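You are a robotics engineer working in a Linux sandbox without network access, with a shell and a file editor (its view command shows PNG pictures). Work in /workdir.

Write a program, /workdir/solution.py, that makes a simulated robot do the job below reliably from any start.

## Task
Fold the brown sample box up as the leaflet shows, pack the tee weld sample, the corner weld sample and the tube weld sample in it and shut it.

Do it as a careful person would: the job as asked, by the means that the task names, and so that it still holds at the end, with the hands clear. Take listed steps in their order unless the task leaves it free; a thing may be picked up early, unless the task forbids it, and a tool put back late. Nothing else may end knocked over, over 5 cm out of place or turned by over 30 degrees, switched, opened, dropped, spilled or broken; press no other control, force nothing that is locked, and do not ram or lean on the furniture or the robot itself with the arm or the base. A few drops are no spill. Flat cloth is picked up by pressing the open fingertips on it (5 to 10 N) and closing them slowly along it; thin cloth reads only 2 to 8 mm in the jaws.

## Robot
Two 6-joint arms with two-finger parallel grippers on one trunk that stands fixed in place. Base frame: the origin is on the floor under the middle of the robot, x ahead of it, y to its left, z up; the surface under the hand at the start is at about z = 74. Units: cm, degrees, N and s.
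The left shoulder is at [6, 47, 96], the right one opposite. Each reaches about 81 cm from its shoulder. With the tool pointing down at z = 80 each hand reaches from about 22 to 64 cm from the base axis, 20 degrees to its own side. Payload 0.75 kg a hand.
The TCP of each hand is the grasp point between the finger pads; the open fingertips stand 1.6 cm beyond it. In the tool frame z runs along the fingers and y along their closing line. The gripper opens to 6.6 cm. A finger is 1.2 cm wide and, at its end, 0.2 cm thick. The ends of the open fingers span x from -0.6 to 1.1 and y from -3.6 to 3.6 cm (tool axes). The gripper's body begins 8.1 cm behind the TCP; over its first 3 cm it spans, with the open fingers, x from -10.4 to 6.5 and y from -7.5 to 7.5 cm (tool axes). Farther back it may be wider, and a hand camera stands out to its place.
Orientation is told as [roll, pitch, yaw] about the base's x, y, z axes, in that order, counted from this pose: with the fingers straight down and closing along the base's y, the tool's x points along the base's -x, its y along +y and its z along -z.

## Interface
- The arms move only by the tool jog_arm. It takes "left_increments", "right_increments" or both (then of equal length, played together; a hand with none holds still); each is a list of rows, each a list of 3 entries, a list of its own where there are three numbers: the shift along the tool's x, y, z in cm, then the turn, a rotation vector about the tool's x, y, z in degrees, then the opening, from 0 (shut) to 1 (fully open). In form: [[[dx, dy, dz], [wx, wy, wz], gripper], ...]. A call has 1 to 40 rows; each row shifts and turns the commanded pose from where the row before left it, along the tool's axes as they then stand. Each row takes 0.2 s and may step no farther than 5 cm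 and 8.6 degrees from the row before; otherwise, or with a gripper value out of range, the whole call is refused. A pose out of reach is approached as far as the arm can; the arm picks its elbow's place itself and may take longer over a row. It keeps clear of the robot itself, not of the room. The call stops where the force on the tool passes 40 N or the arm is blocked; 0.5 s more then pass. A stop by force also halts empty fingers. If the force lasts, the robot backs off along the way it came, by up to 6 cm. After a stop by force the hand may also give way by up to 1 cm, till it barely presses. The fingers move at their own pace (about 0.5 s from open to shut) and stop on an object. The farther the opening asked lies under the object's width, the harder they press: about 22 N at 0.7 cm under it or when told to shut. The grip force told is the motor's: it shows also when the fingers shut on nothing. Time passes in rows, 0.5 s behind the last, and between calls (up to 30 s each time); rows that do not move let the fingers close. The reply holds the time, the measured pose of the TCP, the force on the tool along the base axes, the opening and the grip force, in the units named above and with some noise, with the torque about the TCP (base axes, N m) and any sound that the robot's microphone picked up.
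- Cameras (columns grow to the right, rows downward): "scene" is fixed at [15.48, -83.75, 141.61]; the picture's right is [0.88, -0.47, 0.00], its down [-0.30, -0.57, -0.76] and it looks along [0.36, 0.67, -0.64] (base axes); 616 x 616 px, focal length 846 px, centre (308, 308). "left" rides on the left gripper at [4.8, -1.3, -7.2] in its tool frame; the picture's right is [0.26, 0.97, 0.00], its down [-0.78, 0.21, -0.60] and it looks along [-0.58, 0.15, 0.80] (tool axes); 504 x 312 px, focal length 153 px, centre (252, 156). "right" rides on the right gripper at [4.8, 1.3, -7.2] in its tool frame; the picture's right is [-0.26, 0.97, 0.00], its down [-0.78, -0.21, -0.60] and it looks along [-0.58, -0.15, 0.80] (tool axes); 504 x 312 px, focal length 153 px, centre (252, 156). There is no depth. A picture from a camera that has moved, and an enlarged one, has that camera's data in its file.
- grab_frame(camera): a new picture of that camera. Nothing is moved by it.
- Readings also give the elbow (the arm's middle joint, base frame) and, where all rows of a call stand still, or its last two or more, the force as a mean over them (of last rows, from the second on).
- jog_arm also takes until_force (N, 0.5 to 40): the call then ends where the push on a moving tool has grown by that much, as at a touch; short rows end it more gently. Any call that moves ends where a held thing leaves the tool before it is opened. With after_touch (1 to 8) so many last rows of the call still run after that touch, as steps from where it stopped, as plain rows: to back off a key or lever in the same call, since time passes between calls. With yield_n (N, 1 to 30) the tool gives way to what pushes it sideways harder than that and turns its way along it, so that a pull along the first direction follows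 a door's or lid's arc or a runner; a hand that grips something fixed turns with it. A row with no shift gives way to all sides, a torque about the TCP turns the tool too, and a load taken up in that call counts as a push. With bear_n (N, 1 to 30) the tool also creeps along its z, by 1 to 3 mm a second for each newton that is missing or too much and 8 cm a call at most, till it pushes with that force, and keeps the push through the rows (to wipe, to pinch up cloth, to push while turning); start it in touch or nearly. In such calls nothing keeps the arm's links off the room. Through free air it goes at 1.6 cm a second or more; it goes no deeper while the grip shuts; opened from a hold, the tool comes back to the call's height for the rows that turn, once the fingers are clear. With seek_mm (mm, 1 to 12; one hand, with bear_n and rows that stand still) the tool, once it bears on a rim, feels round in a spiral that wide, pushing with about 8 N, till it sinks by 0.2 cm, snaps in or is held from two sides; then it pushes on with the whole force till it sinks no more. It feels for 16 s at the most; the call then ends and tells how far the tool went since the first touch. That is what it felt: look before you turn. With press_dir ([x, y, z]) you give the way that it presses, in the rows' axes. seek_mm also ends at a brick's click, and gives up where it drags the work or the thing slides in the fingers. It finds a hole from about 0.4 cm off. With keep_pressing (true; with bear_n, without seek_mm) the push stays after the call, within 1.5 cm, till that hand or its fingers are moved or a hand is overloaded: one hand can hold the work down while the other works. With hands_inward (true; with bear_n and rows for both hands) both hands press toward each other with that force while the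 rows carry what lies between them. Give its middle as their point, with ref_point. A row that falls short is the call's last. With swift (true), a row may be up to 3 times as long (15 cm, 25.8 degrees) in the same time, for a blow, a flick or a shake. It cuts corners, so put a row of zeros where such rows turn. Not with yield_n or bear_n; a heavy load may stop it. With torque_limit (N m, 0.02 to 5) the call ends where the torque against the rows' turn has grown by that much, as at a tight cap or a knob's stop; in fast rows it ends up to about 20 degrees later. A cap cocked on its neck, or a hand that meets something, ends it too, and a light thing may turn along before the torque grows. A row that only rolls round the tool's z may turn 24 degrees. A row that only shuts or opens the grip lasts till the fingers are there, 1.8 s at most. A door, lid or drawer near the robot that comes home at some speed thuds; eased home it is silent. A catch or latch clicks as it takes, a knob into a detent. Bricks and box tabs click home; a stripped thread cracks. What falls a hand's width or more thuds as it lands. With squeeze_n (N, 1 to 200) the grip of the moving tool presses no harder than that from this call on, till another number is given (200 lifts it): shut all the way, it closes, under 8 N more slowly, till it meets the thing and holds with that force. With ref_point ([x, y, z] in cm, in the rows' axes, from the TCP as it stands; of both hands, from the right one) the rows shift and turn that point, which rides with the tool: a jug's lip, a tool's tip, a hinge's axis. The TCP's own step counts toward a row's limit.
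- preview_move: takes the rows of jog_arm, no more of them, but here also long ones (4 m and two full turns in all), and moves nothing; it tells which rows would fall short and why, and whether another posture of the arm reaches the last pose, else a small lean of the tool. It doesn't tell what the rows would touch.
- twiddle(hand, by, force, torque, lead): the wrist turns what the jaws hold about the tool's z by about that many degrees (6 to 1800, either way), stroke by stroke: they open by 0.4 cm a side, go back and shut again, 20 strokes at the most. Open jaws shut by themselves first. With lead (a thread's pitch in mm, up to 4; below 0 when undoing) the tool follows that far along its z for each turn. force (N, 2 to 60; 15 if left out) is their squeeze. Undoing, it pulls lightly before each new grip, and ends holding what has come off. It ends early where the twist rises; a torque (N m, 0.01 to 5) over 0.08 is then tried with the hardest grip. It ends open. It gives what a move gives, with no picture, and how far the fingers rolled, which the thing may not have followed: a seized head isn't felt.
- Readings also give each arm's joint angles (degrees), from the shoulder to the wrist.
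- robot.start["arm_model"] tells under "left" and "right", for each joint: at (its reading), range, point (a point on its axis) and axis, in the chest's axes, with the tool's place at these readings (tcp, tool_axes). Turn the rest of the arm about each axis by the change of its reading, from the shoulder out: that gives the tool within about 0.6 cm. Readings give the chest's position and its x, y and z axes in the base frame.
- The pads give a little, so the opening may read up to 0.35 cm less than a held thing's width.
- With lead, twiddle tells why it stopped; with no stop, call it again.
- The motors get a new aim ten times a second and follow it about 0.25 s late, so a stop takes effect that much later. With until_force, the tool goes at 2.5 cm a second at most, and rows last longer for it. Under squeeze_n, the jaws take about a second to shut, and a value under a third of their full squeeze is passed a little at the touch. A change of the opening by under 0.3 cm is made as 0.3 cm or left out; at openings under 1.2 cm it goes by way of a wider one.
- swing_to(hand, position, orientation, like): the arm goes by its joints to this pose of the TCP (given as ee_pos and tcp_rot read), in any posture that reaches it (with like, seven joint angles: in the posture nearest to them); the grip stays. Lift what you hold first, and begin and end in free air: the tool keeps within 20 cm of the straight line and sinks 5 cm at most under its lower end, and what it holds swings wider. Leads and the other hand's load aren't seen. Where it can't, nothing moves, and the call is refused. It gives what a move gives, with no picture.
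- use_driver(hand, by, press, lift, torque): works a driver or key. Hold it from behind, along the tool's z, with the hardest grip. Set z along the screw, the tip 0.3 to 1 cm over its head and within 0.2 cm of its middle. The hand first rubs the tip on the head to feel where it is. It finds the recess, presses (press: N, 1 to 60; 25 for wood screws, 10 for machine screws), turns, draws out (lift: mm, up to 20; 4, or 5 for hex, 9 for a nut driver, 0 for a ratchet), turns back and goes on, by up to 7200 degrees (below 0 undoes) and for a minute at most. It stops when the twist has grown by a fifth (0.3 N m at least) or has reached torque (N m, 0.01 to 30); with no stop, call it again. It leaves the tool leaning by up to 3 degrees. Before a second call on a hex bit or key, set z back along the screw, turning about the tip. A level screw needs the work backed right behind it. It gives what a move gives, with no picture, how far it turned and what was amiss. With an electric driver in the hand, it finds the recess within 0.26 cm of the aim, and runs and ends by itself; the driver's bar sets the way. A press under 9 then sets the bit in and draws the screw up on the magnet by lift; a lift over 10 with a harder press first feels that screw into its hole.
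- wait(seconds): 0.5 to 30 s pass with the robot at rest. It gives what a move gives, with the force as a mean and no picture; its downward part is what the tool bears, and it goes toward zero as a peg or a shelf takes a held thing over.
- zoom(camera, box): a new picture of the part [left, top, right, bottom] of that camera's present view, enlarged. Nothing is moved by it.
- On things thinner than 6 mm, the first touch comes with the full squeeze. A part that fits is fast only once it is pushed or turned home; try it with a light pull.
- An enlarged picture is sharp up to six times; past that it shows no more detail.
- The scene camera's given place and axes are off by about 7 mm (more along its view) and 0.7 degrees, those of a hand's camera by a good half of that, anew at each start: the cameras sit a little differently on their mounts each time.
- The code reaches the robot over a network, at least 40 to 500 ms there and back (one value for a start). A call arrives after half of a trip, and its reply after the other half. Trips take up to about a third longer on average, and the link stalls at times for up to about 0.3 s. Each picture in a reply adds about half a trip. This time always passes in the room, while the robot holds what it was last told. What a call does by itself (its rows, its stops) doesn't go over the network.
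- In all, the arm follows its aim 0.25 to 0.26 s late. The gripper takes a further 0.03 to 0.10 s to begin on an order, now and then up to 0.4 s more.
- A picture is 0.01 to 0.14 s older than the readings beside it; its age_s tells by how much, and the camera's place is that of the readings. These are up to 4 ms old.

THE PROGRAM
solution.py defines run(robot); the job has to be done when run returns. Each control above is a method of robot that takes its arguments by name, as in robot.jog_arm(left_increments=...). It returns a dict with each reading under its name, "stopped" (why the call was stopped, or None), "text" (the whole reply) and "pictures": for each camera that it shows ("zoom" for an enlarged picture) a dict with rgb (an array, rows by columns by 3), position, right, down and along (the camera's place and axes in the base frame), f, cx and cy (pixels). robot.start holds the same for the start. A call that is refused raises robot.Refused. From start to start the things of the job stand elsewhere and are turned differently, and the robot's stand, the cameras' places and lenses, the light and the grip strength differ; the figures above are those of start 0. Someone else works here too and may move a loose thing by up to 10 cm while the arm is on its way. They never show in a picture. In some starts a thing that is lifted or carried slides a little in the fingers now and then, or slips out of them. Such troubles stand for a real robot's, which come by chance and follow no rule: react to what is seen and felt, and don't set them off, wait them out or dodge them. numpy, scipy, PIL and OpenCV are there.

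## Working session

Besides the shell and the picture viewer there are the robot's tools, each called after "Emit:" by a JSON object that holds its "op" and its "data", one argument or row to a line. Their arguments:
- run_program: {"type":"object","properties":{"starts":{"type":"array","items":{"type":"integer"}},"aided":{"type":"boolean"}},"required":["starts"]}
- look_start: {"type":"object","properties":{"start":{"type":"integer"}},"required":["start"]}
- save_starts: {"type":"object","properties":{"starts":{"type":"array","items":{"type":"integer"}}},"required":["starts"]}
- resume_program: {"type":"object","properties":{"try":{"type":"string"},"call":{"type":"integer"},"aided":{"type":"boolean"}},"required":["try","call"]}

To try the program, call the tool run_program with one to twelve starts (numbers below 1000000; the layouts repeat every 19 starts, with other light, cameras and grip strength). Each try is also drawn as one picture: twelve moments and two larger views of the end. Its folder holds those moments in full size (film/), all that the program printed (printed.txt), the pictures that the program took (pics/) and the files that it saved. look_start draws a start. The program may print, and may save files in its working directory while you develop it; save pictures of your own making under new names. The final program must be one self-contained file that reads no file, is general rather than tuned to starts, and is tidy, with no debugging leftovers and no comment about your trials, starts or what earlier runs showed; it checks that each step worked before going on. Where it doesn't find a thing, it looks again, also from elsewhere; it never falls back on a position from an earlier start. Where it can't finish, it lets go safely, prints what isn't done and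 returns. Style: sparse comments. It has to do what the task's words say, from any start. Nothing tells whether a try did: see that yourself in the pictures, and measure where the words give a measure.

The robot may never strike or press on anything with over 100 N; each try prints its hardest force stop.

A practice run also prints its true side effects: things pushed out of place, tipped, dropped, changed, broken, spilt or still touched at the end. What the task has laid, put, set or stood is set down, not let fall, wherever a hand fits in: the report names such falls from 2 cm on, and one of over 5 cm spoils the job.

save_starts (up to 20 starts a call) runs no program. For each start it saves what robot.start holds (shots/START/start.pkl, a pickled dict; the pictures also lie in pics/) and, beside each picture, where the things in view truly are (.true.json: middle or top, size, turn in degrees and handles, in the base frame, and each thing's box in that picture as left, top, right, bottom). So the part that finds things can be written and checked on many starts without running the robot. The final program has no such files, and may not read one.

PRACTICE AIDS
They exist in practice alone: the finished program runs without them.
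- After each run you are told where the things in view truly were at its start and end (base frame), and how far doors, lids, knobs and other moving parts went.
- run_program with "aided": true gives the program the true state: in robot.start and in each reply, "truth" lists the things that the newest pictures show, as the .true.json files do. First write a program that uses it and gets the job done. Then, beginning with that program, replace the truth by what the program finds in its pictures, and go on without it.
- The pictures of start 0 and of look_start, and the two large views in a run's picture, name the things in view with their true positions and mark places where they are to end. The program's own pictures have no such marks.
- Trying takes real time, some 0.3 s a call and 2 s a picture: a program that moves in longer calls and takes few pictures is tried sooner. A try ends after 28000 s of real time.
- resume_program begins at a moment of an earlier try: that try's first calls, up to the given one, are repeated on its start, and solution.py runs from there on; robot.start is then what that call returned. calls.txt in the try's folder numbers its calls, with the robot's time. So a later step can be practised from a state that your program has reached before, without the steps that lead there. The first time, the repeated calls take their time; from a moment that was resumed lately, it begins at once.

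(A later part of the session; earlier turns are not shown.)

```bash
cd /workdir && cat src/e_job.py
```

```text
# ---------------------------------------------------------------- moving about and looking

OTHER = {'left': 'right', 'right': 'left'}
NO_PUSH = (0, 0, 0)


def tool(facing, lean=0., towards=0.):
    """Fingers down with the hand's camera on the side `facing`, the hand then leant over `towards`; both are bearings."""
    return turn(vec(-sin(towards), cos(towards), 0) * lean) @ rz(facing + 180) @ DOWN


def lowest(R):
    """How far a corner of the shut fingertips hangs below their middle."""
    return 0.5 * abs(R[2, 0]) + 0.2 * abs(R[2, 1])


def apart(a, b):
    """The least gap between two sets of balls, over any leading axes."""
    far = (a[..., :3]**2).sum(-1)[..., None] + (b[..., :3]**2).sum(-1)[..., None, :] - 2 * a[..., :3] @ b[..., :3].swapaxes(-1, -2)
    return (np.sqrt(np.maximum(far, 0)) - a[..., 3:] - b[..., None, :, 3]).min((-1, -2), initial=99)


def as_balls(points, radius=0.3):
    return np.concatenate([points, np.full((*points.shape[:-1], 1), radius)], -1)


def in_step(free):
    """The quickest way through a table of which steps of two routes may be held at once, or None."""
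    ways = {(0, 0): [(0, 0)]}
    for i, j in np.argwhere(free):
        before = [ways[k] for k in ((i - 1, j - 1), (i - 1, j), (i, j - 1)) if k in ways]
        if before:
            ways[i, j] = min(before, key=len) + [(i, j)]
    return ways.get((free.shape[0] - 1, free.shape[1] - 1))


def any_angle(name, low, high):
    return [{name: a} for a in range(low, high + 1, 8)]


class Ways:
    """All kinds of a hand's way through waypoints (p, R, opening, push) in the box's axes, and what each kind costs.
    check picks the waypoints to try for room; card gives, for each of them, points of card that go along."""

    def __init__(self, way, cost, *choices, check=slice(None), card=np.zeros((1, 0, 3))):
        self.way, self.kinds, self.card = way, list(product(*choices)), card
        self.cost = np.array([cost(*kind) for kind in self.kinds], float)
        ways = [way(*kind) for kind in self.kinds]
        self.p, self.R, self.grip, self.push = (np.array([[point[i] for point in way] for way in ways], float)[:, check] for i in range(4))


def tip_holds(spots, away):
    """The shut fingertips press the card on the table."""
    def way(spot, lean, towards, facing):
        R = tool(away + towards + facing, lean, away + towards)
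        return [(vec(*spot, 2 * HALF_CARD + lowest(R) + z), R, 0, -force * UP) for z, force in ((5, 0), (1, 0), (0, 0), (0, 16))]

    return Ways(way, lambda spot, lean, towards, facing: 0.005 * lean - 0.3 * cos(facing),
                spots, (12, 26, 40), range(-90, 91, 30), range(0, 360, 45), check=slice(-1, None))


def watch_way(side, distance, facing, lean):
    return [(MIDDLE + bearing(side) * distance + UP * 16, tool(side + facing, lean, side), 1, NO_PUSH)]


WATCHES = Ways(watch_way, lambda side, distance, facing, lean: distance / 16 - lean / 60 + 0.3 * (facing == 0),
               range(0, 360, 30), (15, 22, 29, 38), (0, 70, -70), (0, 18))


class Bench:
    def __init__(self, robot):
        self.robot, self.rig, self.rng = robot, Rig(robot), np.random.default_rng(0)
        self.box = self.anchor = self.holding = self.scene = None
        self.leaflet, self.table, self.sightings, self.surveyed = np.zeros((0, 4)), None, [], []
        self.samples, self.places, self.doubts, self.locked = {}, {}, [], []
        self.creased, self.handled, self.whim, self.press = set(), set(), 0, 7

    def inland(self, points):
        """How far points lie within the table's edges."""
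        return -(points[..., :2] @ self.table[:, :2].T + self.table[:, 2]).max(-1)

    def room(self, bodies):
        """Clearance of an arm from the table, the robot's stand and the leaflet."""
        (x, y, z, radius), foot = np.moveaxis(bodies, -1, 0), self.rig['left'].shoulder
        stand = np.hypot(np.maximum(x - 17.5, 0), np.maximum(z - 83.5, 0)) - radius
        post = np.hypot(np.hypot(x - foot[0], np.abs(y) - foot[1]), np.maximum(z - foot[2] - 2, 0)) - 10.5 - radius
        return np.min([stand.min((-1, -2)), post[..., :len(HAND_BALLS)].min((-1, -2)), (z - radius)[..., 0, 6:].min(-1) - TABLE,
                       apart(bodies[..., 0, :, :], self.leaflet)], 0)

    def card_balls(self, box=None, above=-1):
        points = (box or self.box).spots() if self.box else np.zeros((0, 3))
        return as_balls(points[points[:, 2] > TABLE + above])

    def postures(self, hand, ways):
        """The kinds of a way that a hand can take, the arm's balls along each, and the margin that each leaves."""
        arm, B = self.rig[hand], self.box.axes
        q = arm.solve(self.box.world(ways.p), B @ ways.R)
        ease = arm.ease(q).min(1) * (np.abs(np.diff(q, axis=1)) < (120, 120, 120, 60, 120, 120)).all((1, 2))
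        kinds = np.flatnonzero(ease > 0)
        q, push = q[kinds], ways.push[kinds] @ B.T
        bodies, ease = arm.bodies(q, ways.grip[kinds], push), np.minimum(ease[kinds], arm.ease(arm.commanded(q, push)).min(1) + 2)
        backing = np.where(push[..., 2] < -5, self.inland(self.box.world(ways.p[kinds])) - 1, 99)
        beside = apart(bodies[:, :, 0, 6:], as_balls(self.box.world(ways.card)))
        room = np.concatenate([self.room(some) for some in np.array_split(bodies, len(bodies) // 60 + 1)])
        margins = np.min([ease / 4, room.min(1), backing.min(1), beside.min(1)], 0)
        return kinds[margins > 0], bodies[margins > 0], margins[margins > 0]

    def share(self, ways, holds=None, touching=False, hands=HANDS):
        """The margin, the working hand, the kind of its way and that of the other hand's hold, at their best; or None."""
        best, choice = -np.inf, None
        for hand in hands:
            kinds, swept, margins = self.postures(hand, ways)
            costs = ways.cost[kinds] - 0.1 * np.minimum(margins, 6) + self.whim * self.rng.random(len(kinds))
            margins, spots, rooms, prices = np.minimum(margins, 3), [0], np.array([3]), 0
            if holds and len(kinds):
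                spots, held, rooms = self.postures(OTHER[hand], holds)
                held, prices = held[:, -1], holds.cost[spots] + self.whim * self.rng.random(len(spots))
                if not touching:
                    rooms = np.min([rooms] + [apart(held[:, 0], card) + spare for card, spare in (
                        (self.card_balls(above=1), 1.5), (self.card_balls(above=6), 0.7), (as_balls(self.box.world(ways.card.reshape(-1, 3))), -3))], 0)
                if self.holding and self.holding[0] != hand:
                    p, R = self.holding[1][-1][:2]
                    prices = prices - ((length(holds.p[spots, -1] - p) < 0.01) & (np.abs(holds.R[spots, -1] - R).max((1, 2)) < 0.01))
            for i in np.argsort(costs - margins)[:10 * bool(len(spots))]:
                least = np.minimum(rooms, margins[i])
                if holds and (least - prices).max() - costs[i] > best:
                    least = np.minimum(least, apart(held, np.concatenate(swept[i], 1)).min(1))
                scores = np.where(least > 0, least - prices - costs[i], -np.inf)
                k = scores.argmax()
                if scores[k] > best:
                    best, choice = scores[k], (least[k], hand, ways.kinds[kinds[i]], holds and holds.kinds[spots[k]])
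        return choice

    def agree(self, *plan):
        choice = self.share(*plan)
        if not choice:
            raise Cramped(*plan)
        note('share', choice)
        return choice[1:]

    def route(self, arm, p, R, rise, back):
        """Joint angles along a way that goes up and out to the arm's own side, across by the joints, and back down."""
        def leg(p, R, near):
            top = vec(*p[:2], max(p[2], TABLE + rise))
            return [arm.ik(point, R, near) for point in [p] + [top] * int(top[2] > p[2]) + [top + vec(0, arm.side * back, 0)] * (back > 0)]

        knots = leg(*arm.goal, arm.q + arm.offset) + leg(p, R, arm.solve(p, R))[::-1]
        if any(q is None for q in knots):
            return None
        route = knots[:1]
        for a, b in zip(knots, knots[1:]):
            P, Q = arm.fk(np.linspace(a, b, 5))
            n = max(length(np.diff(P, axis=0)).max(), length(turn_of(Q[:-1].swapaxes(1, 2) @ Q[1:])).max() / 3.5)
            route += list(np.linspace(a, b, int(np.ceil(n)) + 1)[1:])
        return np.array(route)

    def routes(self, hand, goal, card):
        """A hand's routes that keep clear of the room and the card, with the arm's balls along them."""
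        arm, found = self.rig[hand], []
        if goal is None:
            return [([None], arm.bodies(arm.q + arm.offset, arm.grip, arm.push)[None])]
        for back in (0, 7, 15):
            clear = []
            for rise in (0, 7, 10, 14, 19, 25):
                route = self.route(arm, *goal[:2], rise, back) if len(clear) < 2 else None
                if route is not None:
                    balls = arm.bodies(route, max(arm.grip, goal[2]))
                    gaps = np.c_[self.room(balls) - 1, apart(balls[:, 0], card) - 1, balls[:, 0, 0, 2] - TABLE - 5, arm.ease(route) / 4 - 1]
                    if (gaps > np.minimum(np.minimum(gaps[0], gaps[-1]), 0.5) - 0.4).all():
                        clear.append((route, balls))
            found += clear
        return found

    def travel(self, **goals):
        """Takes hands through free air to (p, R, opening), given in the base frame."""
        card, best = self.card_balls(), None
        pairs = product(*[self.routes(h, goals.get(h), card) for h in HANDS])
        for (left, a), (right, b) in sorted(pairs, key=lambda pair: max(len(route) for route, _ in pair)):
            if best is None or max(len(left), len(right)) < len(best):
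                gaps = apart(a[:, None], b).min(-1)
                steps = in_step(gaps > min(2.5, gaps[0, 0] - 0.3, gaps[-1, -1] - 0.3))
                if steps and (best is None or len(steps) < len(best)):
                    best = [{'left': left[i], 'right': right[j]} for i, j in steps]
        if best is None:
            raise Trouble('there is no free way for the hands')
        self.rig.play({h: [(*self.rig[h].fk(step[h]), goals[h][2], np.zeros(3)) for step in best[1:] or best] for h in goals}, free=True, swift=True)

    def aside(self, hand):
        side = self.rig[hand].side
        return vec(28, 32 * side, TABLE + 20), tool(80 * side), 1

    def reach(self, **goals):
        """Like travel, but where no way is free the hands draw back first."""
        try:
            self.travel(**goals)
        except Trouble as trouble:
            if 'free way' not in str(trouble):
                raise
            self.travel(**{h: self.aside(h) for h in goals})
            self.travel(**goals)

    def hover(self, **goals):
        self.reach(**{h: (self.box.world(p), self.box.axes @ R, grip) for h, (p, R, grip, *_) in goals.items()})

    def go(self, step=1.5, spin=6., free=False, rest=0, gently=False, **ways):
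        """Moves hands through waypoints (p, R, opening, push) given in the box's axes; None keeps a value."""
        B = self.box.axes
        maps = (self.box.world, lambda R: B @ R, float, lambda f: B @ vec(*f))
        ways = {h: [[None if v is None else f(v) for v, f in zip(point, maps)] for point in (way if isinstance(way, list) else [way])]
                for h, way in ways.items()}
        self.rig.move(ways, step, spin, free, rest, gently=gently)
        if self.anchor:  # the card goes along with the fingertip that holds it down
            hand, before = self.anchor
            self.anchor = (hand, self.rig[hand].pose()[0])
            self.box = Box(self.box.place + (self.anchor[1] - before) * [1, 1, 0], self.box.angles)

    def tip(self, hand):
        return self.box.local(self.rig[hand].pose()[0])

    def view(self, camera):
        arm = self.rig.arms.get(camera)
        view = View(self.robot.grab_frame(camera=camera)['pictures'][camera], arm)
        view.eye, view.axes = view.pose(arm.mount, arm.offset) if arm else self.scene or view.given
        return view

    def relook(self, hoped=()):
        """Finds the box afresh, with those angles that the step in hand has left in doubt. Gives how far off it was."""
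        views, expected = [self.view(camera) for camera in (*HANDS, 'scene')], self.box.bent(dict(hoped))
        slack = [any_angle(name, int(a) - 48, int(a) + 24) for name, a in expected.angles.items() if abs(a) > 10 and name not in self.locked]
        anything, fits = self.doubts + [STANCES] * bool(self.locked) + slack, []
        passes = [(None, 14, self.doubts), ({}, 14, self.doubts), (None, 4, []), ({}, 14, anything)]
        if expected.angles['lid'] > 20:
            passes.append(({'base': 0, 'back': 44, 'lid': 40}, 14, anything))
        for sought, first, doubts in passes:
            box = expected if sought is None else search_box(views, expected.bent(sought))
            doubted = {name for options in doubts or self.doubts for option in options for name in option}
            for reaches in ((first, first // 2 + 1), (min(first, 6), 3, 2)):
                for options in doubts:
                    box = likeliest(views, [box] + [box.bent(option) for option in options])
                loose = {k: 8 if k in doubted else 2 for k in CREASES if (box.angles[k] or k in doubted) and k not in self.locked}
                box, matched, missed = place_box(views, box, loose, reaches=reaches)
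            looked(self, views, box, matched, missed, sought is not None)
            fits.append(((missed + 20) / (matched + 1), box))
            if missed < 0.15 * (matched - 50):
                break
        misfit, box = min(fits, key=lambda fit: fit[0] * (1 if fit is fits[0] else 1.3))
        if misfit > (0.45 if self.doubts or box.off(expected.place) > 1 else 1.5):
            raise Trouble('the box is not to be seen as it should be')
        self.box, self.doubts = box, []
        return box.off(expected.place)

    def let_go(self):
        if self.holding:
            hand, hold = self.holding
            shift = (self.tip(hand) - hold[-1][0]) * [1, 1, 0]
            self.anchor = self.holding = None
            self.go(**{hand: [(p + shift, *rest) for p, *rest in hold[-2::-1]]})

    def set_up(self, ways, holds=WATCHES):
        """Shares out a step, brings one hand to its start and the other to hold or watch, and looks again."""
        hand, kind, grip = self.agree(ways, holds)
        other, start, hold = OTHER[hand], ways.way(*kind)[0], holds.way(*grip)
        if self.holding and self.holding[0] == other and all(map(np.allclose, self.holding[1][-1], hold[-1])):
            try:
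                self.hover(**{hand: start})
            except Trouble:
                self.let_go()
        else:
            self.let_go()
        if not self.holding:
            self.hover(**{hand: start, other: hold[0]})
        if self.relook() > 2:
            raise Trouble('the box has moved')
        if len(hold) > 1 and not self.holding:
            self.go(**{other: hold[1]}, free=True)
            self.anchor, self.holding = (other, self.rig[other].pose()[0]), (other, hold)
            self.go(**{other: hold[2:]}, step=0.5)
        return hand, *kind

    def withdraw(self):
        """Eases off, lets go of whatever the jaws hold and takes the hands up and away."""
        self.anchor = self.holding = self.rig.carrying = None
        for h, arm in self.rig.arms.items():
            p, R = arm.pose()
            if p[2] < TABLE + 15:
                grip = min(1, arm.gap / SPAN + 0.3) if arm.grip < 0.1 and arm.gap > 0.12 else arm.grip
                try:
                    self.rig.move({h: [(p, R, None, np.zeros(3)), (None, None, grip), (), (p - 3 * R[:, 2],), (p - 3 * R[:, 2] + 4 * UP,)]})
                except Trouble:
                    continue
        self.travel(**{h: self.aside(h) for h in HANDS})
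        if self.rig.adrift:
            self.rig.restate()

    def recover(self):
        """Draws back after trouble and finds the box again; if that fails it stays in doubt."""
        self.doubts = self.doubts or [[]]
        for step in (self.withdraw, self.relook):
            try:
                step()
            except Trouble as trouble:
                note('TROUBLE in recovery', trouble)
                continue


class Surveyor(Bench):
    def sight(self, view, box):
        """Corrects a view's pose by the flat blank. Gives how surely, or None if the blank isn't where it should be."""
        pose = (view.eye, view.axes)
        _, cover, matched, missed = place_camera(view, box)
        if matched > 50 and missed < 0.12 * matched:
            return cover
        view.eye, view.axes = pose

    def find_blank(self, views):
        best = (100, None)
        for box in blank_guesses(views):
            score = 0
            for view in views:
                pose = (view.eye, view.axes)
                _, _, matched, missed = place_camera(view, box)
                view.eye, view.axes = pose
                score += max(matched - 2 * missed, 0)
            best = max(best, (score, box), key=lambda b: b[0])
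        return best[1]

    def find_things(self):
        """Finds the flat blank and the leaflet, from other places too if need be."""
        views = [View(self.robot.start['pictures'][camera], self.rig.arms.get(camera)) for camera in ('scene', *HANDS)]
        for x, y, facing in ((28, 32, 80), (28, 14, 0), (30, 36, 150), (28, 32, 80)):
            self.box = self.find_blank(views)
            if self.box:
                for view in views:
                    self.sight(view, self.box)
                self.leaflet = find_leaflet(views)
                if len(self.leaflet):
                    return
            self.travel(**{h: (vec(x, y * arm.side, TABLE + 27), tool(facing * arm.side), 1) for h, arm in self.rig.arms.items()})
            views = [self.view(camera) for camera in ('scene', *HANDS)]
        if not self.box:
            raise Trouble('could not find the blank')

    def outlooks(self, hand, count):
        """Postures from which a hand's camera sees much of the blank, unlike each other and in a short round."""
        arm, draw = self.rig[hand], partial(self.rng.uniform, size=1500)
        R = np.array(list(map(tool, draw(-110, 110) + 90 * arm.side, draw(0, 35), draw(0, 360))))
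        p = self.box.world(MIDDLE) + np.outer(draw(8, 18), UP) + rz(90 * arm.side + draw(-70, 70))[..., 0] * draw(0, 28)[:, None]
        q = arm.solve(p, R)
        fit = np.flatnonzero((arm.ease(q) > 10) & (self.room(arm.bodies(np.nan_to_num(q), 1)) > 3))
        if len(fit) < count:
            raise Trouble('the %s hand cannot look at the blank' % hand)
        rim = self.box.world(np.concatenate([panel.corners for panel in PANELS.values()]))
        d = (rim - (p + R @ arm.camera[0])[:, None]) @ R @ arm.camera[1]
        u, v = np.moveaxis(d[..., :2] / np.maximum(d[..., 2:], 0.1), -1, 0)
        seen = (np.abs(u) < 1.55) & (v > -0.97) & ((v < -0.3) | (np.abs(u) < 0.3) & (v < 0.5))
        fit = sorted(fit, key=lambda i: -(seen[i] / np.maximum(length(d[i]), 22)).sum())[:max(len(fit) // 4, count)]
        chosen = fit[:1]
        while len(chosen) < count:
            chosen.append(max(fit, key=lambda i: length((q[chosen] - q[i]) * [2, 2, 2, 1, 1, 0.5]).min()))
        return [(p[i], R[i], 1) for i in sorted(chosen, key=lambda i: q[i, 5], reverse=bool(q[chosen, 5].mean() < arm.q[5]))]

    def survey(self, count):
        """Looks at the flat blank from several sides, which also tells how the arms and cameras truly sit."""
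        before, sightings = self.view('scene'), []
        for h in HANDS:
            for i, goal in enumerate(self.outlooks(h, count)):
                self.reach(**{h: goal}, **({} if i else {OTHER[h]: self.aside(OTHER[h])}))
                view = self.view(h)
                sightings.append((view, self.sight(view, self.box), len(self.surveyed)))
        self.travel(**{h: self.aside(h) for h in HANDS})
        after = self.view('scene')
        changed = (before.kind * after.kind < 0).sum() / max(after.card.sum(), 1)
        sightings = [s for s in sightings if s[1] is not None]
        note('survey', len(sightings), changed)
        if changed > 0.02 or any(sum(s[0].arm.name == h for s in sightings) < count / 2 for h in HANDS):
            return None
        self.sightings += sightings
        self.surveyed = calibrate(self.rig.arms, self.sightings, self.surveyed + [self.box])
        self.box, views = self.surveyed[-1], [view for view, _, _ in sightings]
        for arm in self.rig.arms.values():
            arm.goal = arm.pose()
        for view in views:
            view.eye, view.axes = view.pose(view.arm.mount, view.arm.offset)
        place_camera(after, self.box, 1.2, 1.2)
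        self.scene = (after.eye, after.axes)
        return views + [after] + [self.view(h) for h in HANDS]

    def take_stock(self, count):
        for _ in range(4):
            try:
                views = self.survey(count)
                if views:
                    return views
            except Trouble as trouble:
                note('TROUBLE survey', trouble)
                self.recover()
                self.doubts = []
            self.box = self.find_blank([self.view(camera) for camera in ('scene', *HANDS)]) or self.box
        raise Trouble('could not get a steady look at the blank')

    def spot_samples(self, views, sought=None, within=99):
        """Notes the samples that the views show on the table, or near the sought one. A sample that has been handled keeps its name."""
        def needed(name, place):
            here = {other for other, old in self.samples.items() if length(old[:2] - place[:2]) < 2.5}
            if name in here:
                return 0.42 if name in self.handled else 0.48
            return 9 if (here | {name} - {sought}) & self.handled else 0.6 if sought else 0.5

        allowed = (self.inland(GRID) > 0) & (length(GRID[..., :2]) < 80) & (gap_to(self.leaflet, GRID) > 5)
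        found = find_samples(views, self.box, allowed & (length(GRID[..., :2] - self.samples.get(sought, UP)[:2]) < within), needed)
        for name, place in found.items():
            for other, old in list(self.samples.items()):
                if other not in found and length(old[:2] - place[:2]) < 2.5:
                    self.samples[other] = self.samples.get(name)
            self.samples = {k: v for k, v in self.samples.items() if v is not None}
        self.samples.update(found)
        spotted(self, views, found)
        return found
```

```bash
cd /workdir && cat src/f_fold.py
```

```text
# ---------------------------------------------------------------- the tray

SIDES = (1, -1)
FLIPS = (1, -1)
TILTS = (0, 10, -10, 20, -20)
EARS = [(name, s) for s in (-1, 1) for name in ('back ear', 'front ear')]
WALLS = {name: 88 for name in [('side', 1), ('side', -1), *EARS]}
TRAY = {name: 90 for name in ('front', 'top', 'inner', ('side', 1), ('side', -1), ('front ear', 1), ('front ear', -1))}
FRONT_STANCES = [{'front': f, 'top': t, 'inner': i} for f, t, i in product(range(35, 96, 12), range(0, 91, 15), range(0, 91, 15))]
STANCES = [{'base': 0, 'back': a} for a in range(0, 72, 8)] + [{'base': a, 'back': 0} for a in range(24, 72, 8)]
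TILT_STEPS = vec(0, 14, 32, 62, 92)
DRAG_SPOTS = {'base': list(product((-6, 0, 6), (-3, 3))), 'lid': list(product((-6, 0, 6), (12, 17))), 'front': list(product((-6, 0, 6), [-7.6])),
              ('side', -1): [(-11, 0)], ('side', 1): [(11, 0)]}


def resistance(width, angle, radius):
    """The force, at this radius, that bends a fresh crease of this width to the angle."""
    return 0.0165 * width * min(angle, 9 + 0.4 * angle) / radius


class Plane:
    """The upright plane across a crease: u runs outward from the crease, z up."""

    def __init__(self, origin, outward, flip, tilt):
        self.origin, self.outward, self.out, self.flip, self.tilt = vec(*origin, 0), outward, bearing(outward), flip, tilt
        self.floor = 0.11 + 0.5 * abs(sin(tilt))

    def __repr__(self): return 'Plane%s' % ((self.origin[0], self.flip, self.tilt),)  # debug
    def vector(self, u, z):
        return self.out * u + UP * z

    def finger(self, u, z, lean=8, gap=SPAN, push=(0, 0), outer=True):
        """The waypoint that puts the outer (or inner) fingertip at (u, z), the jaws closing in this plane."""
        R = tool(self.outward + 90 * self.flip, lean, self.outward) @ ry(self.tilt * self.flip)
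        p = self.origin + self.vector(u, z) + self.vector(-cos(lean), sin(lean)) * gap / 2 * (1 if outer else -1)
        return p, R, gap / SPAN, self.vector(*push)

    def outer(self, box, arm):
        """Where the outer fingertip is, as (u, z)."""
        p, R = arm.pose()
        tips = box.local([p + R[:, 1] * arm.gap / 2, p - R[:, 1] * arm.gap / 2]) - self.origin
        return vec(*max((tip @ self.out, tip[2]) for tip in tips))

    def under_edge(self, reach, steps):
        """The outer finger leads a panel's edge up: per step the angle, how far the tip reaches below the edge, and the push."""
        return [self.finger(reach + 0.5, z) for z in (5, self.floor)] + [
            self.finger(reach * cos(a) + 0.15 * sin(a) - 0.14 * below, self.floor + reach * sin(a) - below, push=(-force, 0)) for a, below, force in steps]

    def on_face(self, radius, angle, force=0):
        c, s = cos(angle), sin(angle)
        return self.finger(radius * c - 0.15 * s, self.floor + radius * s + 0.15 * c, push=(-force * s, force * c))


def plane_ways(way, origins, outward, tilts=TILTS, check=slice(None, None, 2), dislike=0.04):
    planes = [Plane(origin, outward, flip, tilt) for origin, flip, tilt in product(origins, FLIPS, tilts)]
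    return Ways(way, lambda plane: abs(plane.tilt) * dislike, planes, check=check)


class Folder(Surveyor):
    def pick_edge(self, hand, plane, reach, angle, force):
        """Lifts a flat panel by friction on its cut edge, so that it stays off the table when let go. Gives the table's height."""
        arm, start = self.rig[hand], reach + 0.4
        self.go(**{hand: plane.finger(start + 0.3, 1.3)}, free=True)
        for depth in (0.5, 0.9):
            self.go(**{hand: plane.finger(start + 0.3, plane.floor - depth)}, step=0.5)
            table = plane.outer(self.box, arm)[1]
            if table > plane.floor - depth + 0.25:
                break
        depth = np.clip(arm.fk(arm.q + arm.give(arm.q, 5 * UP))[0][2] - arm.fk(arm.q)[0][2], 0.3, 0.65)
        self.go(**{hand: plane.finger(start - 0.6, table - depth, 8, SPAN - 1.2, (-force - 1, 0))}, rest=2)
        note('table', table, depth, 'edge', plane.outer(self.box, arm))
        self.go(**{hand: plane.finger(start - 0.65, table + 0.6, 8, SPAN - 1.2, (-force - 1, 0))}, step=0.11, gently=True)
        way = [plane.finger(start - 0.6 - reach * (1 - cos(a)) - a / 150, table + reach * sin(a), 8, SPAN - 1.2, (-force * cos(a), 0))
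               for a in np.linspace(14, angle, 6)]
        self.go(**{hand: way}, step=reach / 20, gently=True)
        peek(self, 'lifted')
        self.go(**{hand: [plane.finger(reach * cos(0.7 * angle) + 0.3, reach * sin(0.8 * angle)), plane.finger(reach + 0.6, 1.5)]}, step=0.8)
        return table

    def side_way(self, plane):
        steps = ((7, 0.5, 2), (14, 0.7, 3), (22, 0.85, 3), (32, 1, 3), (45, 1.2, 2.8), (60, 1.2, 2.2), (75, 1.1, 2))
        return plane.under_edge(HEIGHT, steps) + [plane.on_face(2.9, a, force) for a, force in ((90, 2), (105, 2), (120, 2), (135, 2.5), (150, 4))]

    def side_plan(self, s):
        return (plane_ways(self.side_way, [(s * SIDE_X, 0)], 90 - 90 * s, TILTS[:3], slice(1, None, 3), 0.15),
                tip_holds([(-3 * s, 0), (-6 * s, 0)], 90 + 90 * s))

    def fold_side(self, s):
        """Folds a side well past upright and holds it there a while, so that it springs back to upright."""
        hand, plane = self.set_up(*self.side_plan(s))
        name, way, peak, table = ('side', s), self.side_way(plane), 150, 0
        if self.box.angles[name] < 10:
            self.doubts = [any_angle(name, 0, 40)]
            table = self.pick_edge(hand, plane, HEIGHT, 42, min(5.6 + 1.5 * self.whim, 7))
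            self.relook({name: 14})
            if self.box.angles[name] < 8:
                return
        self.doubts = [[{name: a, ('front ear', s): -20 * (a > 70), ('back ear', s): -20 * (a > 70)} for a in range(0, 121, 8)]]
        holder, hold = self.holding
        self.go(**{hand: way[1], holder: (vec(*self.tip(holder)[:2], hold[-1][0][2]),)}, step=0.6)
        self.go(**{hand: way[2:]}, step=0.5)
        for force in (6, 8, 10, 12, 14, 14, 14):
            u, z = plane.outer(self.box, self.rig[hand])
            angle = np.degrees(np.arctan2(z - table - HALF_CARD, u)) % 360
            if angle > peak - 2:
                break
            self.go(**{hand: plane.on_face(2.9, peak, force)}, rest=3)
        peek(self, 'peak', angle, force)
        self.go(**{hand: plane.on_face(2.9, peak, 3)})
        self.rig.wait(15)
        self.creased.add(name)
        self.go(**{hand: [plane.on_face(3, a) for a in (130, 110, 90)] + [plane.finger(2, z) for z in (3.5, 7)]})
        self.relook(self.doubts[0][11])

    def ear_way(self, name, flip, tilt):
        """The jaws take the corner between side and ear, turn with it and squeeze it flat. They rise, to keep the ear off the card."""
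        way, radius, s, t = [], 2.7, name[1], PANELS[name].away[1]
        for a in (min(self.box.angles[name], -32) - 30, -25, 0, 25, 50, 75, 100, 120, 138, 152, 172 if t > 0 else 162):
            along, face = vec(-s * sin(a), t * cos(a), 0), vec(s * cos(a), t * sin(a), 0)
            on_ear = radius * along + np.interp(a, (0, 90, 172), (0.6, 0.5, 0.15)) * face
            on_side = vec(s * np.interp(a, (0, 60, 120, 172), (1.8, 1.3, 0.5, 0.15)), -t * radius, 0)
            across = on_ear - on_side
            towards = np.degrees(np.arctan2(-across[0] * s * t, across[1] * s * t))
            push = -face * resistance(3.4, max(a, 0), radius) * (a < 110)
            way.append((vec(s * SIDE_X, t * EAR_Y, np.interp(a, (-25, 75), (1.1, 2.3))) + (on_ear + on_side) / 2, tool(towards + 90 - 90 * flip, tilt, towards),
                        min(1, length(across) / SPAN), push))
        return [(way[0][0] + UP * 4, *way[0][1:])] + way

    def ear_plan(self, name):
        s = name[1]
        return (Ways(partial(self.ear_way, name), lambda flip, tilt: (15 - tilt) / 20, FLIPS, (15, 8, 0), check=slice(1, None, 2)),
                tip_holds([(-6 * s, 0), (-6 * s, -9), (-6 * s, 12)], 90 + 90 * s))

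    def fold_ear(self, name):
        hand, *kind = self.set_up(*self.ear_plan(name))
        way = self.ear_way(name, *kind)
        self.doubts = [any_angle(name, -32, 112)]
        self.go(**{hand: way[1]}, free=True)
        self.go(**{hand: way[2:] + [(None, None, 0)] * (name[0] == 'back ear')}, step=0.6, rest=2)
        peek(self, 'flat', self.rig[hand].gap, self.tip(hand) - way[-1][0])
        folded = self.rig[hand].gap > 0.4 and length(self.tip(hand) - way[-1][0]) < 2
        back = [(p, R, grip, NO_PUSH) for p, R, grip, _ in way[-3:-8:-1]]
        self.go(**{hand: back + [(back[-1][0] + UP * 4,)]}, step=1.2)
        self.relook({name: 96 if folded else 0})
        if not folded:
            self.box = self.box.bent({name: min(self.box.angles[name], 30)})

    def right_way(self, s, facing, lean, towards):
        R = tool(facing, lean, 90 - 90 * s + towards)
        return [(vec(s * (SIDE_X + u), 0, z), R, 0, vec(-s * force, 0, 0)) for u, z, force in ((3, 6, 0), (3, 3, 0), (0, 3, 1), (2.5, 3, 0), (2.5, 7, 0))]

    def right_plan(self):
        return *(Ways(partial(self.right_way, s), lambda facing, lean, towards: (lean == 15) * 0.3 - abs(sin(facing)) * 0.3,
                      range(0, 360, 45), (15, 30), (-45, 0, 45), check=slice(1, 3)) for s in SIDES), True

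    def right_sides(self):
        """Pushes both sides upright at once, so that their edges stop the front wall."""
        plan = self.right_plan()
        hand, *kinds = self.agree(*plan)
        ways = {h: ways.way(*kind) for h, ways, kind in zip((hand, OTHER[hand]), plan, kinds)}
        self.let_go()
        self.hover(**{h: way[0] for h, way in ways.items()})
        self.doubts = [any_angle('front', 32, 96)]
        self.relook()
        self.go(**{h: way[1] for h, way in ways.items()}, free=True)
        self.go(**{h: way[2:] for h, way in ways.items()}, step=0.6)
        self.doubts = [any_angle(('side', s), 70, 102) for s in SIDES]
        self.relook()

    def tilt_way(self, name, s, flip, lean):
        """The jaws hold a side and rear the base up about the crease of the front or back wall. Should they slip, the ear stops them."""
        t, crease = PANELS[name].away[1], PANELS[name].pivot
        p, R = vec(s * SIDE_X, 4.2 * t, 2.1), tool(90 * flip, lean, -90 * t)
        way = [(crease + A @ (p - crease), A @ R, 0, vec(0, t * along, -down))
               for A, along, down in zip(rx(-t * TILT_STEPS), (0, 0, 2, 1.5, 0), (0, 0, 7, 7, 2))]
        return [(p + vec(0, -t, z), R, 0.45, NO_PUSH) for z in (7, 0)] + way

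    def tilt_plan(self, name):
        crease, card = PANELS[name].pivot, self.box.local(self.box.spots())
        card = card[card @ PANELS[name].away < 0] - crease
        return Ways(partial(self.tilt_way, name), lambda s, flip, lean: abs(lean - 35) / 20, SIDES, FLIPS, (50, 45, 40, 35, 30),
                    card=crease + card @ rx(PANELS[name].away[1] * np.r_[0, 0, TILT_STEPS])), WATCHES

    def raise_wall(self, name):
        """Creases the front or back wall against the table; it comes up when the base is set down again."""
        hand, *kind = self.set_up(*self.tilt_plan(name))
        way, self.doubts = self.tilt_way(name, *kind), [STANCES if name == 'back' else any_angle(name, 0, 72)]
        self.go(**{hand: [way[1], (*way[2][:2], 0.45)]}, free=True)
        self.go(**{hand: way[2]}, rest=4)
        self.go(**{hand: way[3:]}, spin=4)
        peek(self, 'peak', self.tip(hand) - way[-1][0], self.rig.reply[hand + '_grip_force'])
        self.rig.wait(10)
        self.go(**{hand: [(*point[:3], NO_PUSH) for point in way[:1:-1]]}, step=1.2, spin=4, rest=2)
        self.go(**{hand: [(None, None, 0.45), (), (), way[1], way[0]]})
        self.relook({name: 44})

    def roll_way(self, plane):
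        """One finger leads the inner wall over and slips off its edge; the other keeps the front wall just short of upright."""
        def lead(front, bent, at, lean, slack, push):
            top, slope = min(0.85 * bent, 90), front + bent
            u, z = (HEIGHT * bearing(front) + 0.68 * bearing(front + top) + at * bearing(slope) + HALF_CARD * bearing(slope - 90))[:2]
            gap = (HALF_CARD - u * sin(front) + z * cos(front)) / sin(front + lean) + slack + (4.2 - z) * max(cos(front + lean), 0)
            return plane.finger(u, z + HALF_CARD, lean, np.clip(gap, 0, SPAN), push, outer=False)

        front, bent = self.box.angles['front'], min(self.box.angles['top'] + self.box.angles['inner'], 100)
        if bent < 62:
            way = [lead(f, max(b, bent), *rest) for f, b, *rest in (
                (min(front, 50) - 10, 0, 2.7, 32, 1.5, (0, 0)), (70, 12, 2.7, 32, 1.5, (-0.7, 0)), (90, 35, 2.7, 32, 1.5, (-1.5, -0.5)),
                (91, 55, 2.9, 30, 1.2, (-1.2, -1)), (89, 70, 2.6, 28, 1.3, (-0.5, -2.5)), (85, 84, 2.5, 25, 1.1, (0.5, -3.5)),
                (85, 102, 2.3, 18, 0.9, (0.5, -4.5)), (86, 120, 2.5, 10, 0.6, (0.5, -5)),
                (88, 138, 2.8, 2, 0.3, (0.5, -5)), (89, 145, 3.3, -4, 0.2, (0.5, -4)))]
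            way.append(plane.finger(-2.85, 0.5 + plane.floor, -4, 3.2, (0, -3), outer=False))
        else:  # the top is creased already: the outer finger has to hold the wall up, and the inner one stays on the card's face
            way = [plane.finger(2.7 * cos(a) + HALF_CARD, 2.7 * sin(a), 44, gap, (-force, 0))
                   for a, gap, force in ((min(front, 55) - 10, SPAN, 0), (70, SPAN, 2), (90, SPAN, 5), (90, 5.4, 5))]
            way += [lead(90, b, 2.5, lean, 0, (-inward, -down)) for b, lean, inward, down in (
                (bent - 10, 30, 5, 0), (bent + 10, 20, 5, 3), (124, 10, 4, 6), (136, 3, 3, 7), (146, 0, 3, 7), (154, -2, 3, 7))]
            way.append(plane.finger(-1.8, 0.5 + plane.floor, -4, 2, (-2, -9), outer=False))
        p, R, grip, _ = way[0]
        way[:0] = [(p + plane.vector(2.2, z), R, grip, NO_PUSH) for z in (5, 0.5)]
        return way + [plane.finger(-0.85, 0.7 + plane.floor, -4, 0.9, push, outer=False) for push in ((-1.5, 0), (0, -30))]

    def roll_plan(self):
        return (plane_ways(self.roll_way, [(x, -WALL_Y) for x in (2, 0, -2)], -90, check=[0, 1, 4, 6, 8, 10, 12, 14]),
                tip_holds([(-2, 4), (2, 4), (-5, 3), (5, 3)], 90))

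    def roll_front(self):
        """Rolls the front wall over the ears, pinches it and presses the tabs into their slots."""
        hand, plane = self.set_up(*self.roll_plan())
        way, arm, stood = self.roll_way(plane)[:-1], self.rig[hand], self.box.angles['front'] > 78
        self.doubts, self.rig.heard, high = [FRONT_STANCES], self.rig.heard * int(stood), np.inf
        self.go(**{hand: way[1]}, free=True)
        self.go(**{hand: way[2:5]}, step=0.5, spin=4)
        peek(self, 'up', self.tip(hand) - way[4][0])
        self.go(**{hand: way[5:8]}, step=0.5, spin=4)
        peek(self, 'over', self.tip(hand) - way[7][0], arm.gap - way[7][2] * SPAN)
        self.go(**{hand: way[8:-3]}, step=0.4, spin=4)
        peek(self, 'half', self.tip(hand) - way[-4][0], arm.gap - way[-4][2] * SPAN)
        self.go(**{hand: way[-3:-1]}, step=0.4, spin=4)
        for _ in range(3):
            before, high = high, self.tip(hand)[2] - way[-2][0][2]
            peek(self, 'down', self.tip(hand) - way[-2][0], arm.gap - way[-2][2] * SPAN)
            if high < 0.25 or before - 0.15 < high < 0.8:
                break
            if high > 2:
                raise Trouble('the inner wall does not go down')
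            self.go(**{hand: (self.box.local(arm.goal[0]) - UP * min(high, 0.6),)}, step=0.3)
        self.go(**{hand: [way[-1], (None, None, 0)]}, step=0.15, rest=1)
        peek(self, 'closed', arm.gap, self.tip(hand) - way[-1][0])
        for force in (20, 28, 30, 30):
            if self.rig.heard.count('click') < 2 and 0.55 < arm.gap < 3:
                self.go(**{hand: (None, None, None, (0, 0, -force))}, rest=5)
        p, pinched, clicked = self.tip(hand), 0.55 < arm.gap < 1.2, 'click' in self.rig.heard
        self.go(**{hand: [(p, None, None, NO_PUSH), (None, None, 0.6 if clicked else 1), (), (p + UP * 7,)]})
        if not clicked:
            self.rig.wait(8)
            self.relook()
        if 'click' in self.rig.heard or stood and pinched and self.box.angles['front'] > 78:  # only its tabs can keep the wall upright
            self.box, self.locked, self.doubts = self.box.bent(TRAY), [*TRAY, *EARS], []
            self.relook()

    def drag_way(self, place, hand, spot, facing):
        """A fingertip, pressed on the card, goes along with it to a place."""
        R = self.box.axes.T @ tool(facing, 20, 110 * self.rig[hand].side)
        points = [self.box.local(self.box.towards(place, t).world(spot + UP * (2 * HALF_CARD + lowest(R)))) for t in np.linspace(0, 1, 7)]
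        return [(p, R, 0, (0.3 * d / max(length(d), 0.01) - UP) * self.press) for p, d in zip(points, np.gradient(points, axis=0))]

    def stroke(self, place):
        """The fingertips' ways for one drag to a place: with both hands or, if the blank need not turn, with one. Or None."""
        spots, options = [vec(*spot, 0) for name, some in DRAG_SPOTS.items() if self.box.angles.get(name, 0) < 10 for spot in some], []
        for h in HANDS:
            ways = Ways(partial(self.drag_way, place, h), lambda spot, facing: abs(facing) / 200, spots, (0, 60, -60, 120, -120), check=slice(0, None, 2))
            kinds, bodies, margins = self.postures(h, ways)
            margins = np.minimum(margins, apart(bodies[:, 0, 0], self.card_balls(above=1)))
            options.append([(h, ways.kinds[k], b, min(m, 3), ways.cost[k]) for k, b, m in zip(kinds, bodies, margins) if m > 0])
        best, choice = -np.inf, ()
        for left, right in product(*options):
            spread = length(left[1][0] - right[1][0])
            bonus = min(spread, 24) / 6 - left[4] - right[4]
            if spread > 11 and min(left[3], right[3]) + bonus > best:
                least = min(left[3], right[3], apart(left[2], right[2]).min())
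                if least > 0.3 and least + bonus > best:
                    best, choice = least + bonus, (left, right)
        if not choice and abs(wrap(place[2] - self.box.place[2])) < 1:
            choice = sorted(options[0] + options[1], key=lambda o: o[4] - o[3] + length(o[1][0] - MIDDLE) / 5)[:1]
        return {h: self.drag_way(place, h, *kind) for h, kind, *_ in choice}

    def drag_stops(self, place):
        """The places by which the blank gets to a place without touching the leaflet: straight, or turning where there is room."""
        def leeway(box):
            return min(apart(self.card_balls(box), self.leaflet), 2 * self.inland(box.world(MIDDLE)) - 12)

        best, goal = (np.inf, None), Box(place, self.box.angles)
        least, ends = min(leeway(self.box), leeway(goal), 2) - 0.3, [box.world(MIDDLE) for box in (self.box, goal)]
        for shift in sorted(product(range(-9, 10, 3), range(-9, 10, 3), [0]), key=length):
            middle = ends[1] + shift
            turning = [centred(middle, box.place[2]).bent(box.angles) for box in (self.box, goal)]
            for boxes in ([self.box, goal], [self.box, *turning, goal])[int(length(ends[1] - ends[0]) > 10):]:
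                if all(leeway(a.towards(b.place, t)) > least for a, b in zip(boxes, boxes[1:]) for t in np.linspace(0, 1, 13)):
                    return [b.place for a, b in zip(boxes, boxes[1:]) if a.off(b.place) > 1]
        raise Trouble('there is no room to turn the blank')

    def drag(self, place):
        """One stroke of the blank's way to a place."""
        stop = (self.drag_stops(place) or [place])[0]
        turn_left = abs(wrap(stop[2] - self.box.place[2]))
        stops = [self.box.towards(stop, 1 / parts).place for parts in np.ceil(turn_left / 65 + 0.01) + np.arange(3)]
        for stop_now in stops + [centred(Box(stop).world(MIDDLE), self.box.place[2]).place]:
            ways = self.stroke(stop_now)
            if ways:
                break
        else:
            raise Trouble('the hands cannot drag the blank')
        note('drag', {h: w[0][0][:2] for h, w in ways.items()}, stop_now)
        self.let_go()
        self.hover(**{h: (ways[h][0][0] + UP * 6, *ways[h][0][1:]) if h in ways else self.local_aside(h) for h in HANDS})
        if self.relook() > 2:
            raise Trouble('the blank has moved')
        self.go(**{h: (way[0][0] + UP,) for h, way in ways.items()}, free=True)
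        self.go(**{h: [way[0][:3], (None, None, None, -self.press * UP)] for h, way in ways.items()}, step=0.5)
        self.go(**ways, step=0.9)
        for _ in range(3):
            misses = {h: (self.box.world(way[-1][0]) - self.rig[h].pose()[0]) * [1, 1, 0] for h, way in ways.items()}
            note('  misses', *misses.values())
            if max(map(length, misses.values())) > 0.3:
                self.rig.move({h: [(self.rig[h].goal[0] + miss,)] for h, miss in misses.items()}, step=0.8)
        self.go(**{h: [(self.tip(h) + UP * z, None, None, -force * UP) for z, force in ((0, self.press), (1, 0), (8, 0))] for h in ways})
        wanted, self.box = self.box.off(stop_now), Box(stop_now, self.box.angles)
        if self.relook() > 0.6 * wanted:
            self.press = min(self.press + 2, 12)
        note('  dragged', wanted, self.box.off(stop_now), self.press)

    def local_aside(self, hand):
        p, R, grip = self.aside(hand)
        return self.box.local(p), self.box.axes.T @ R, grip
```

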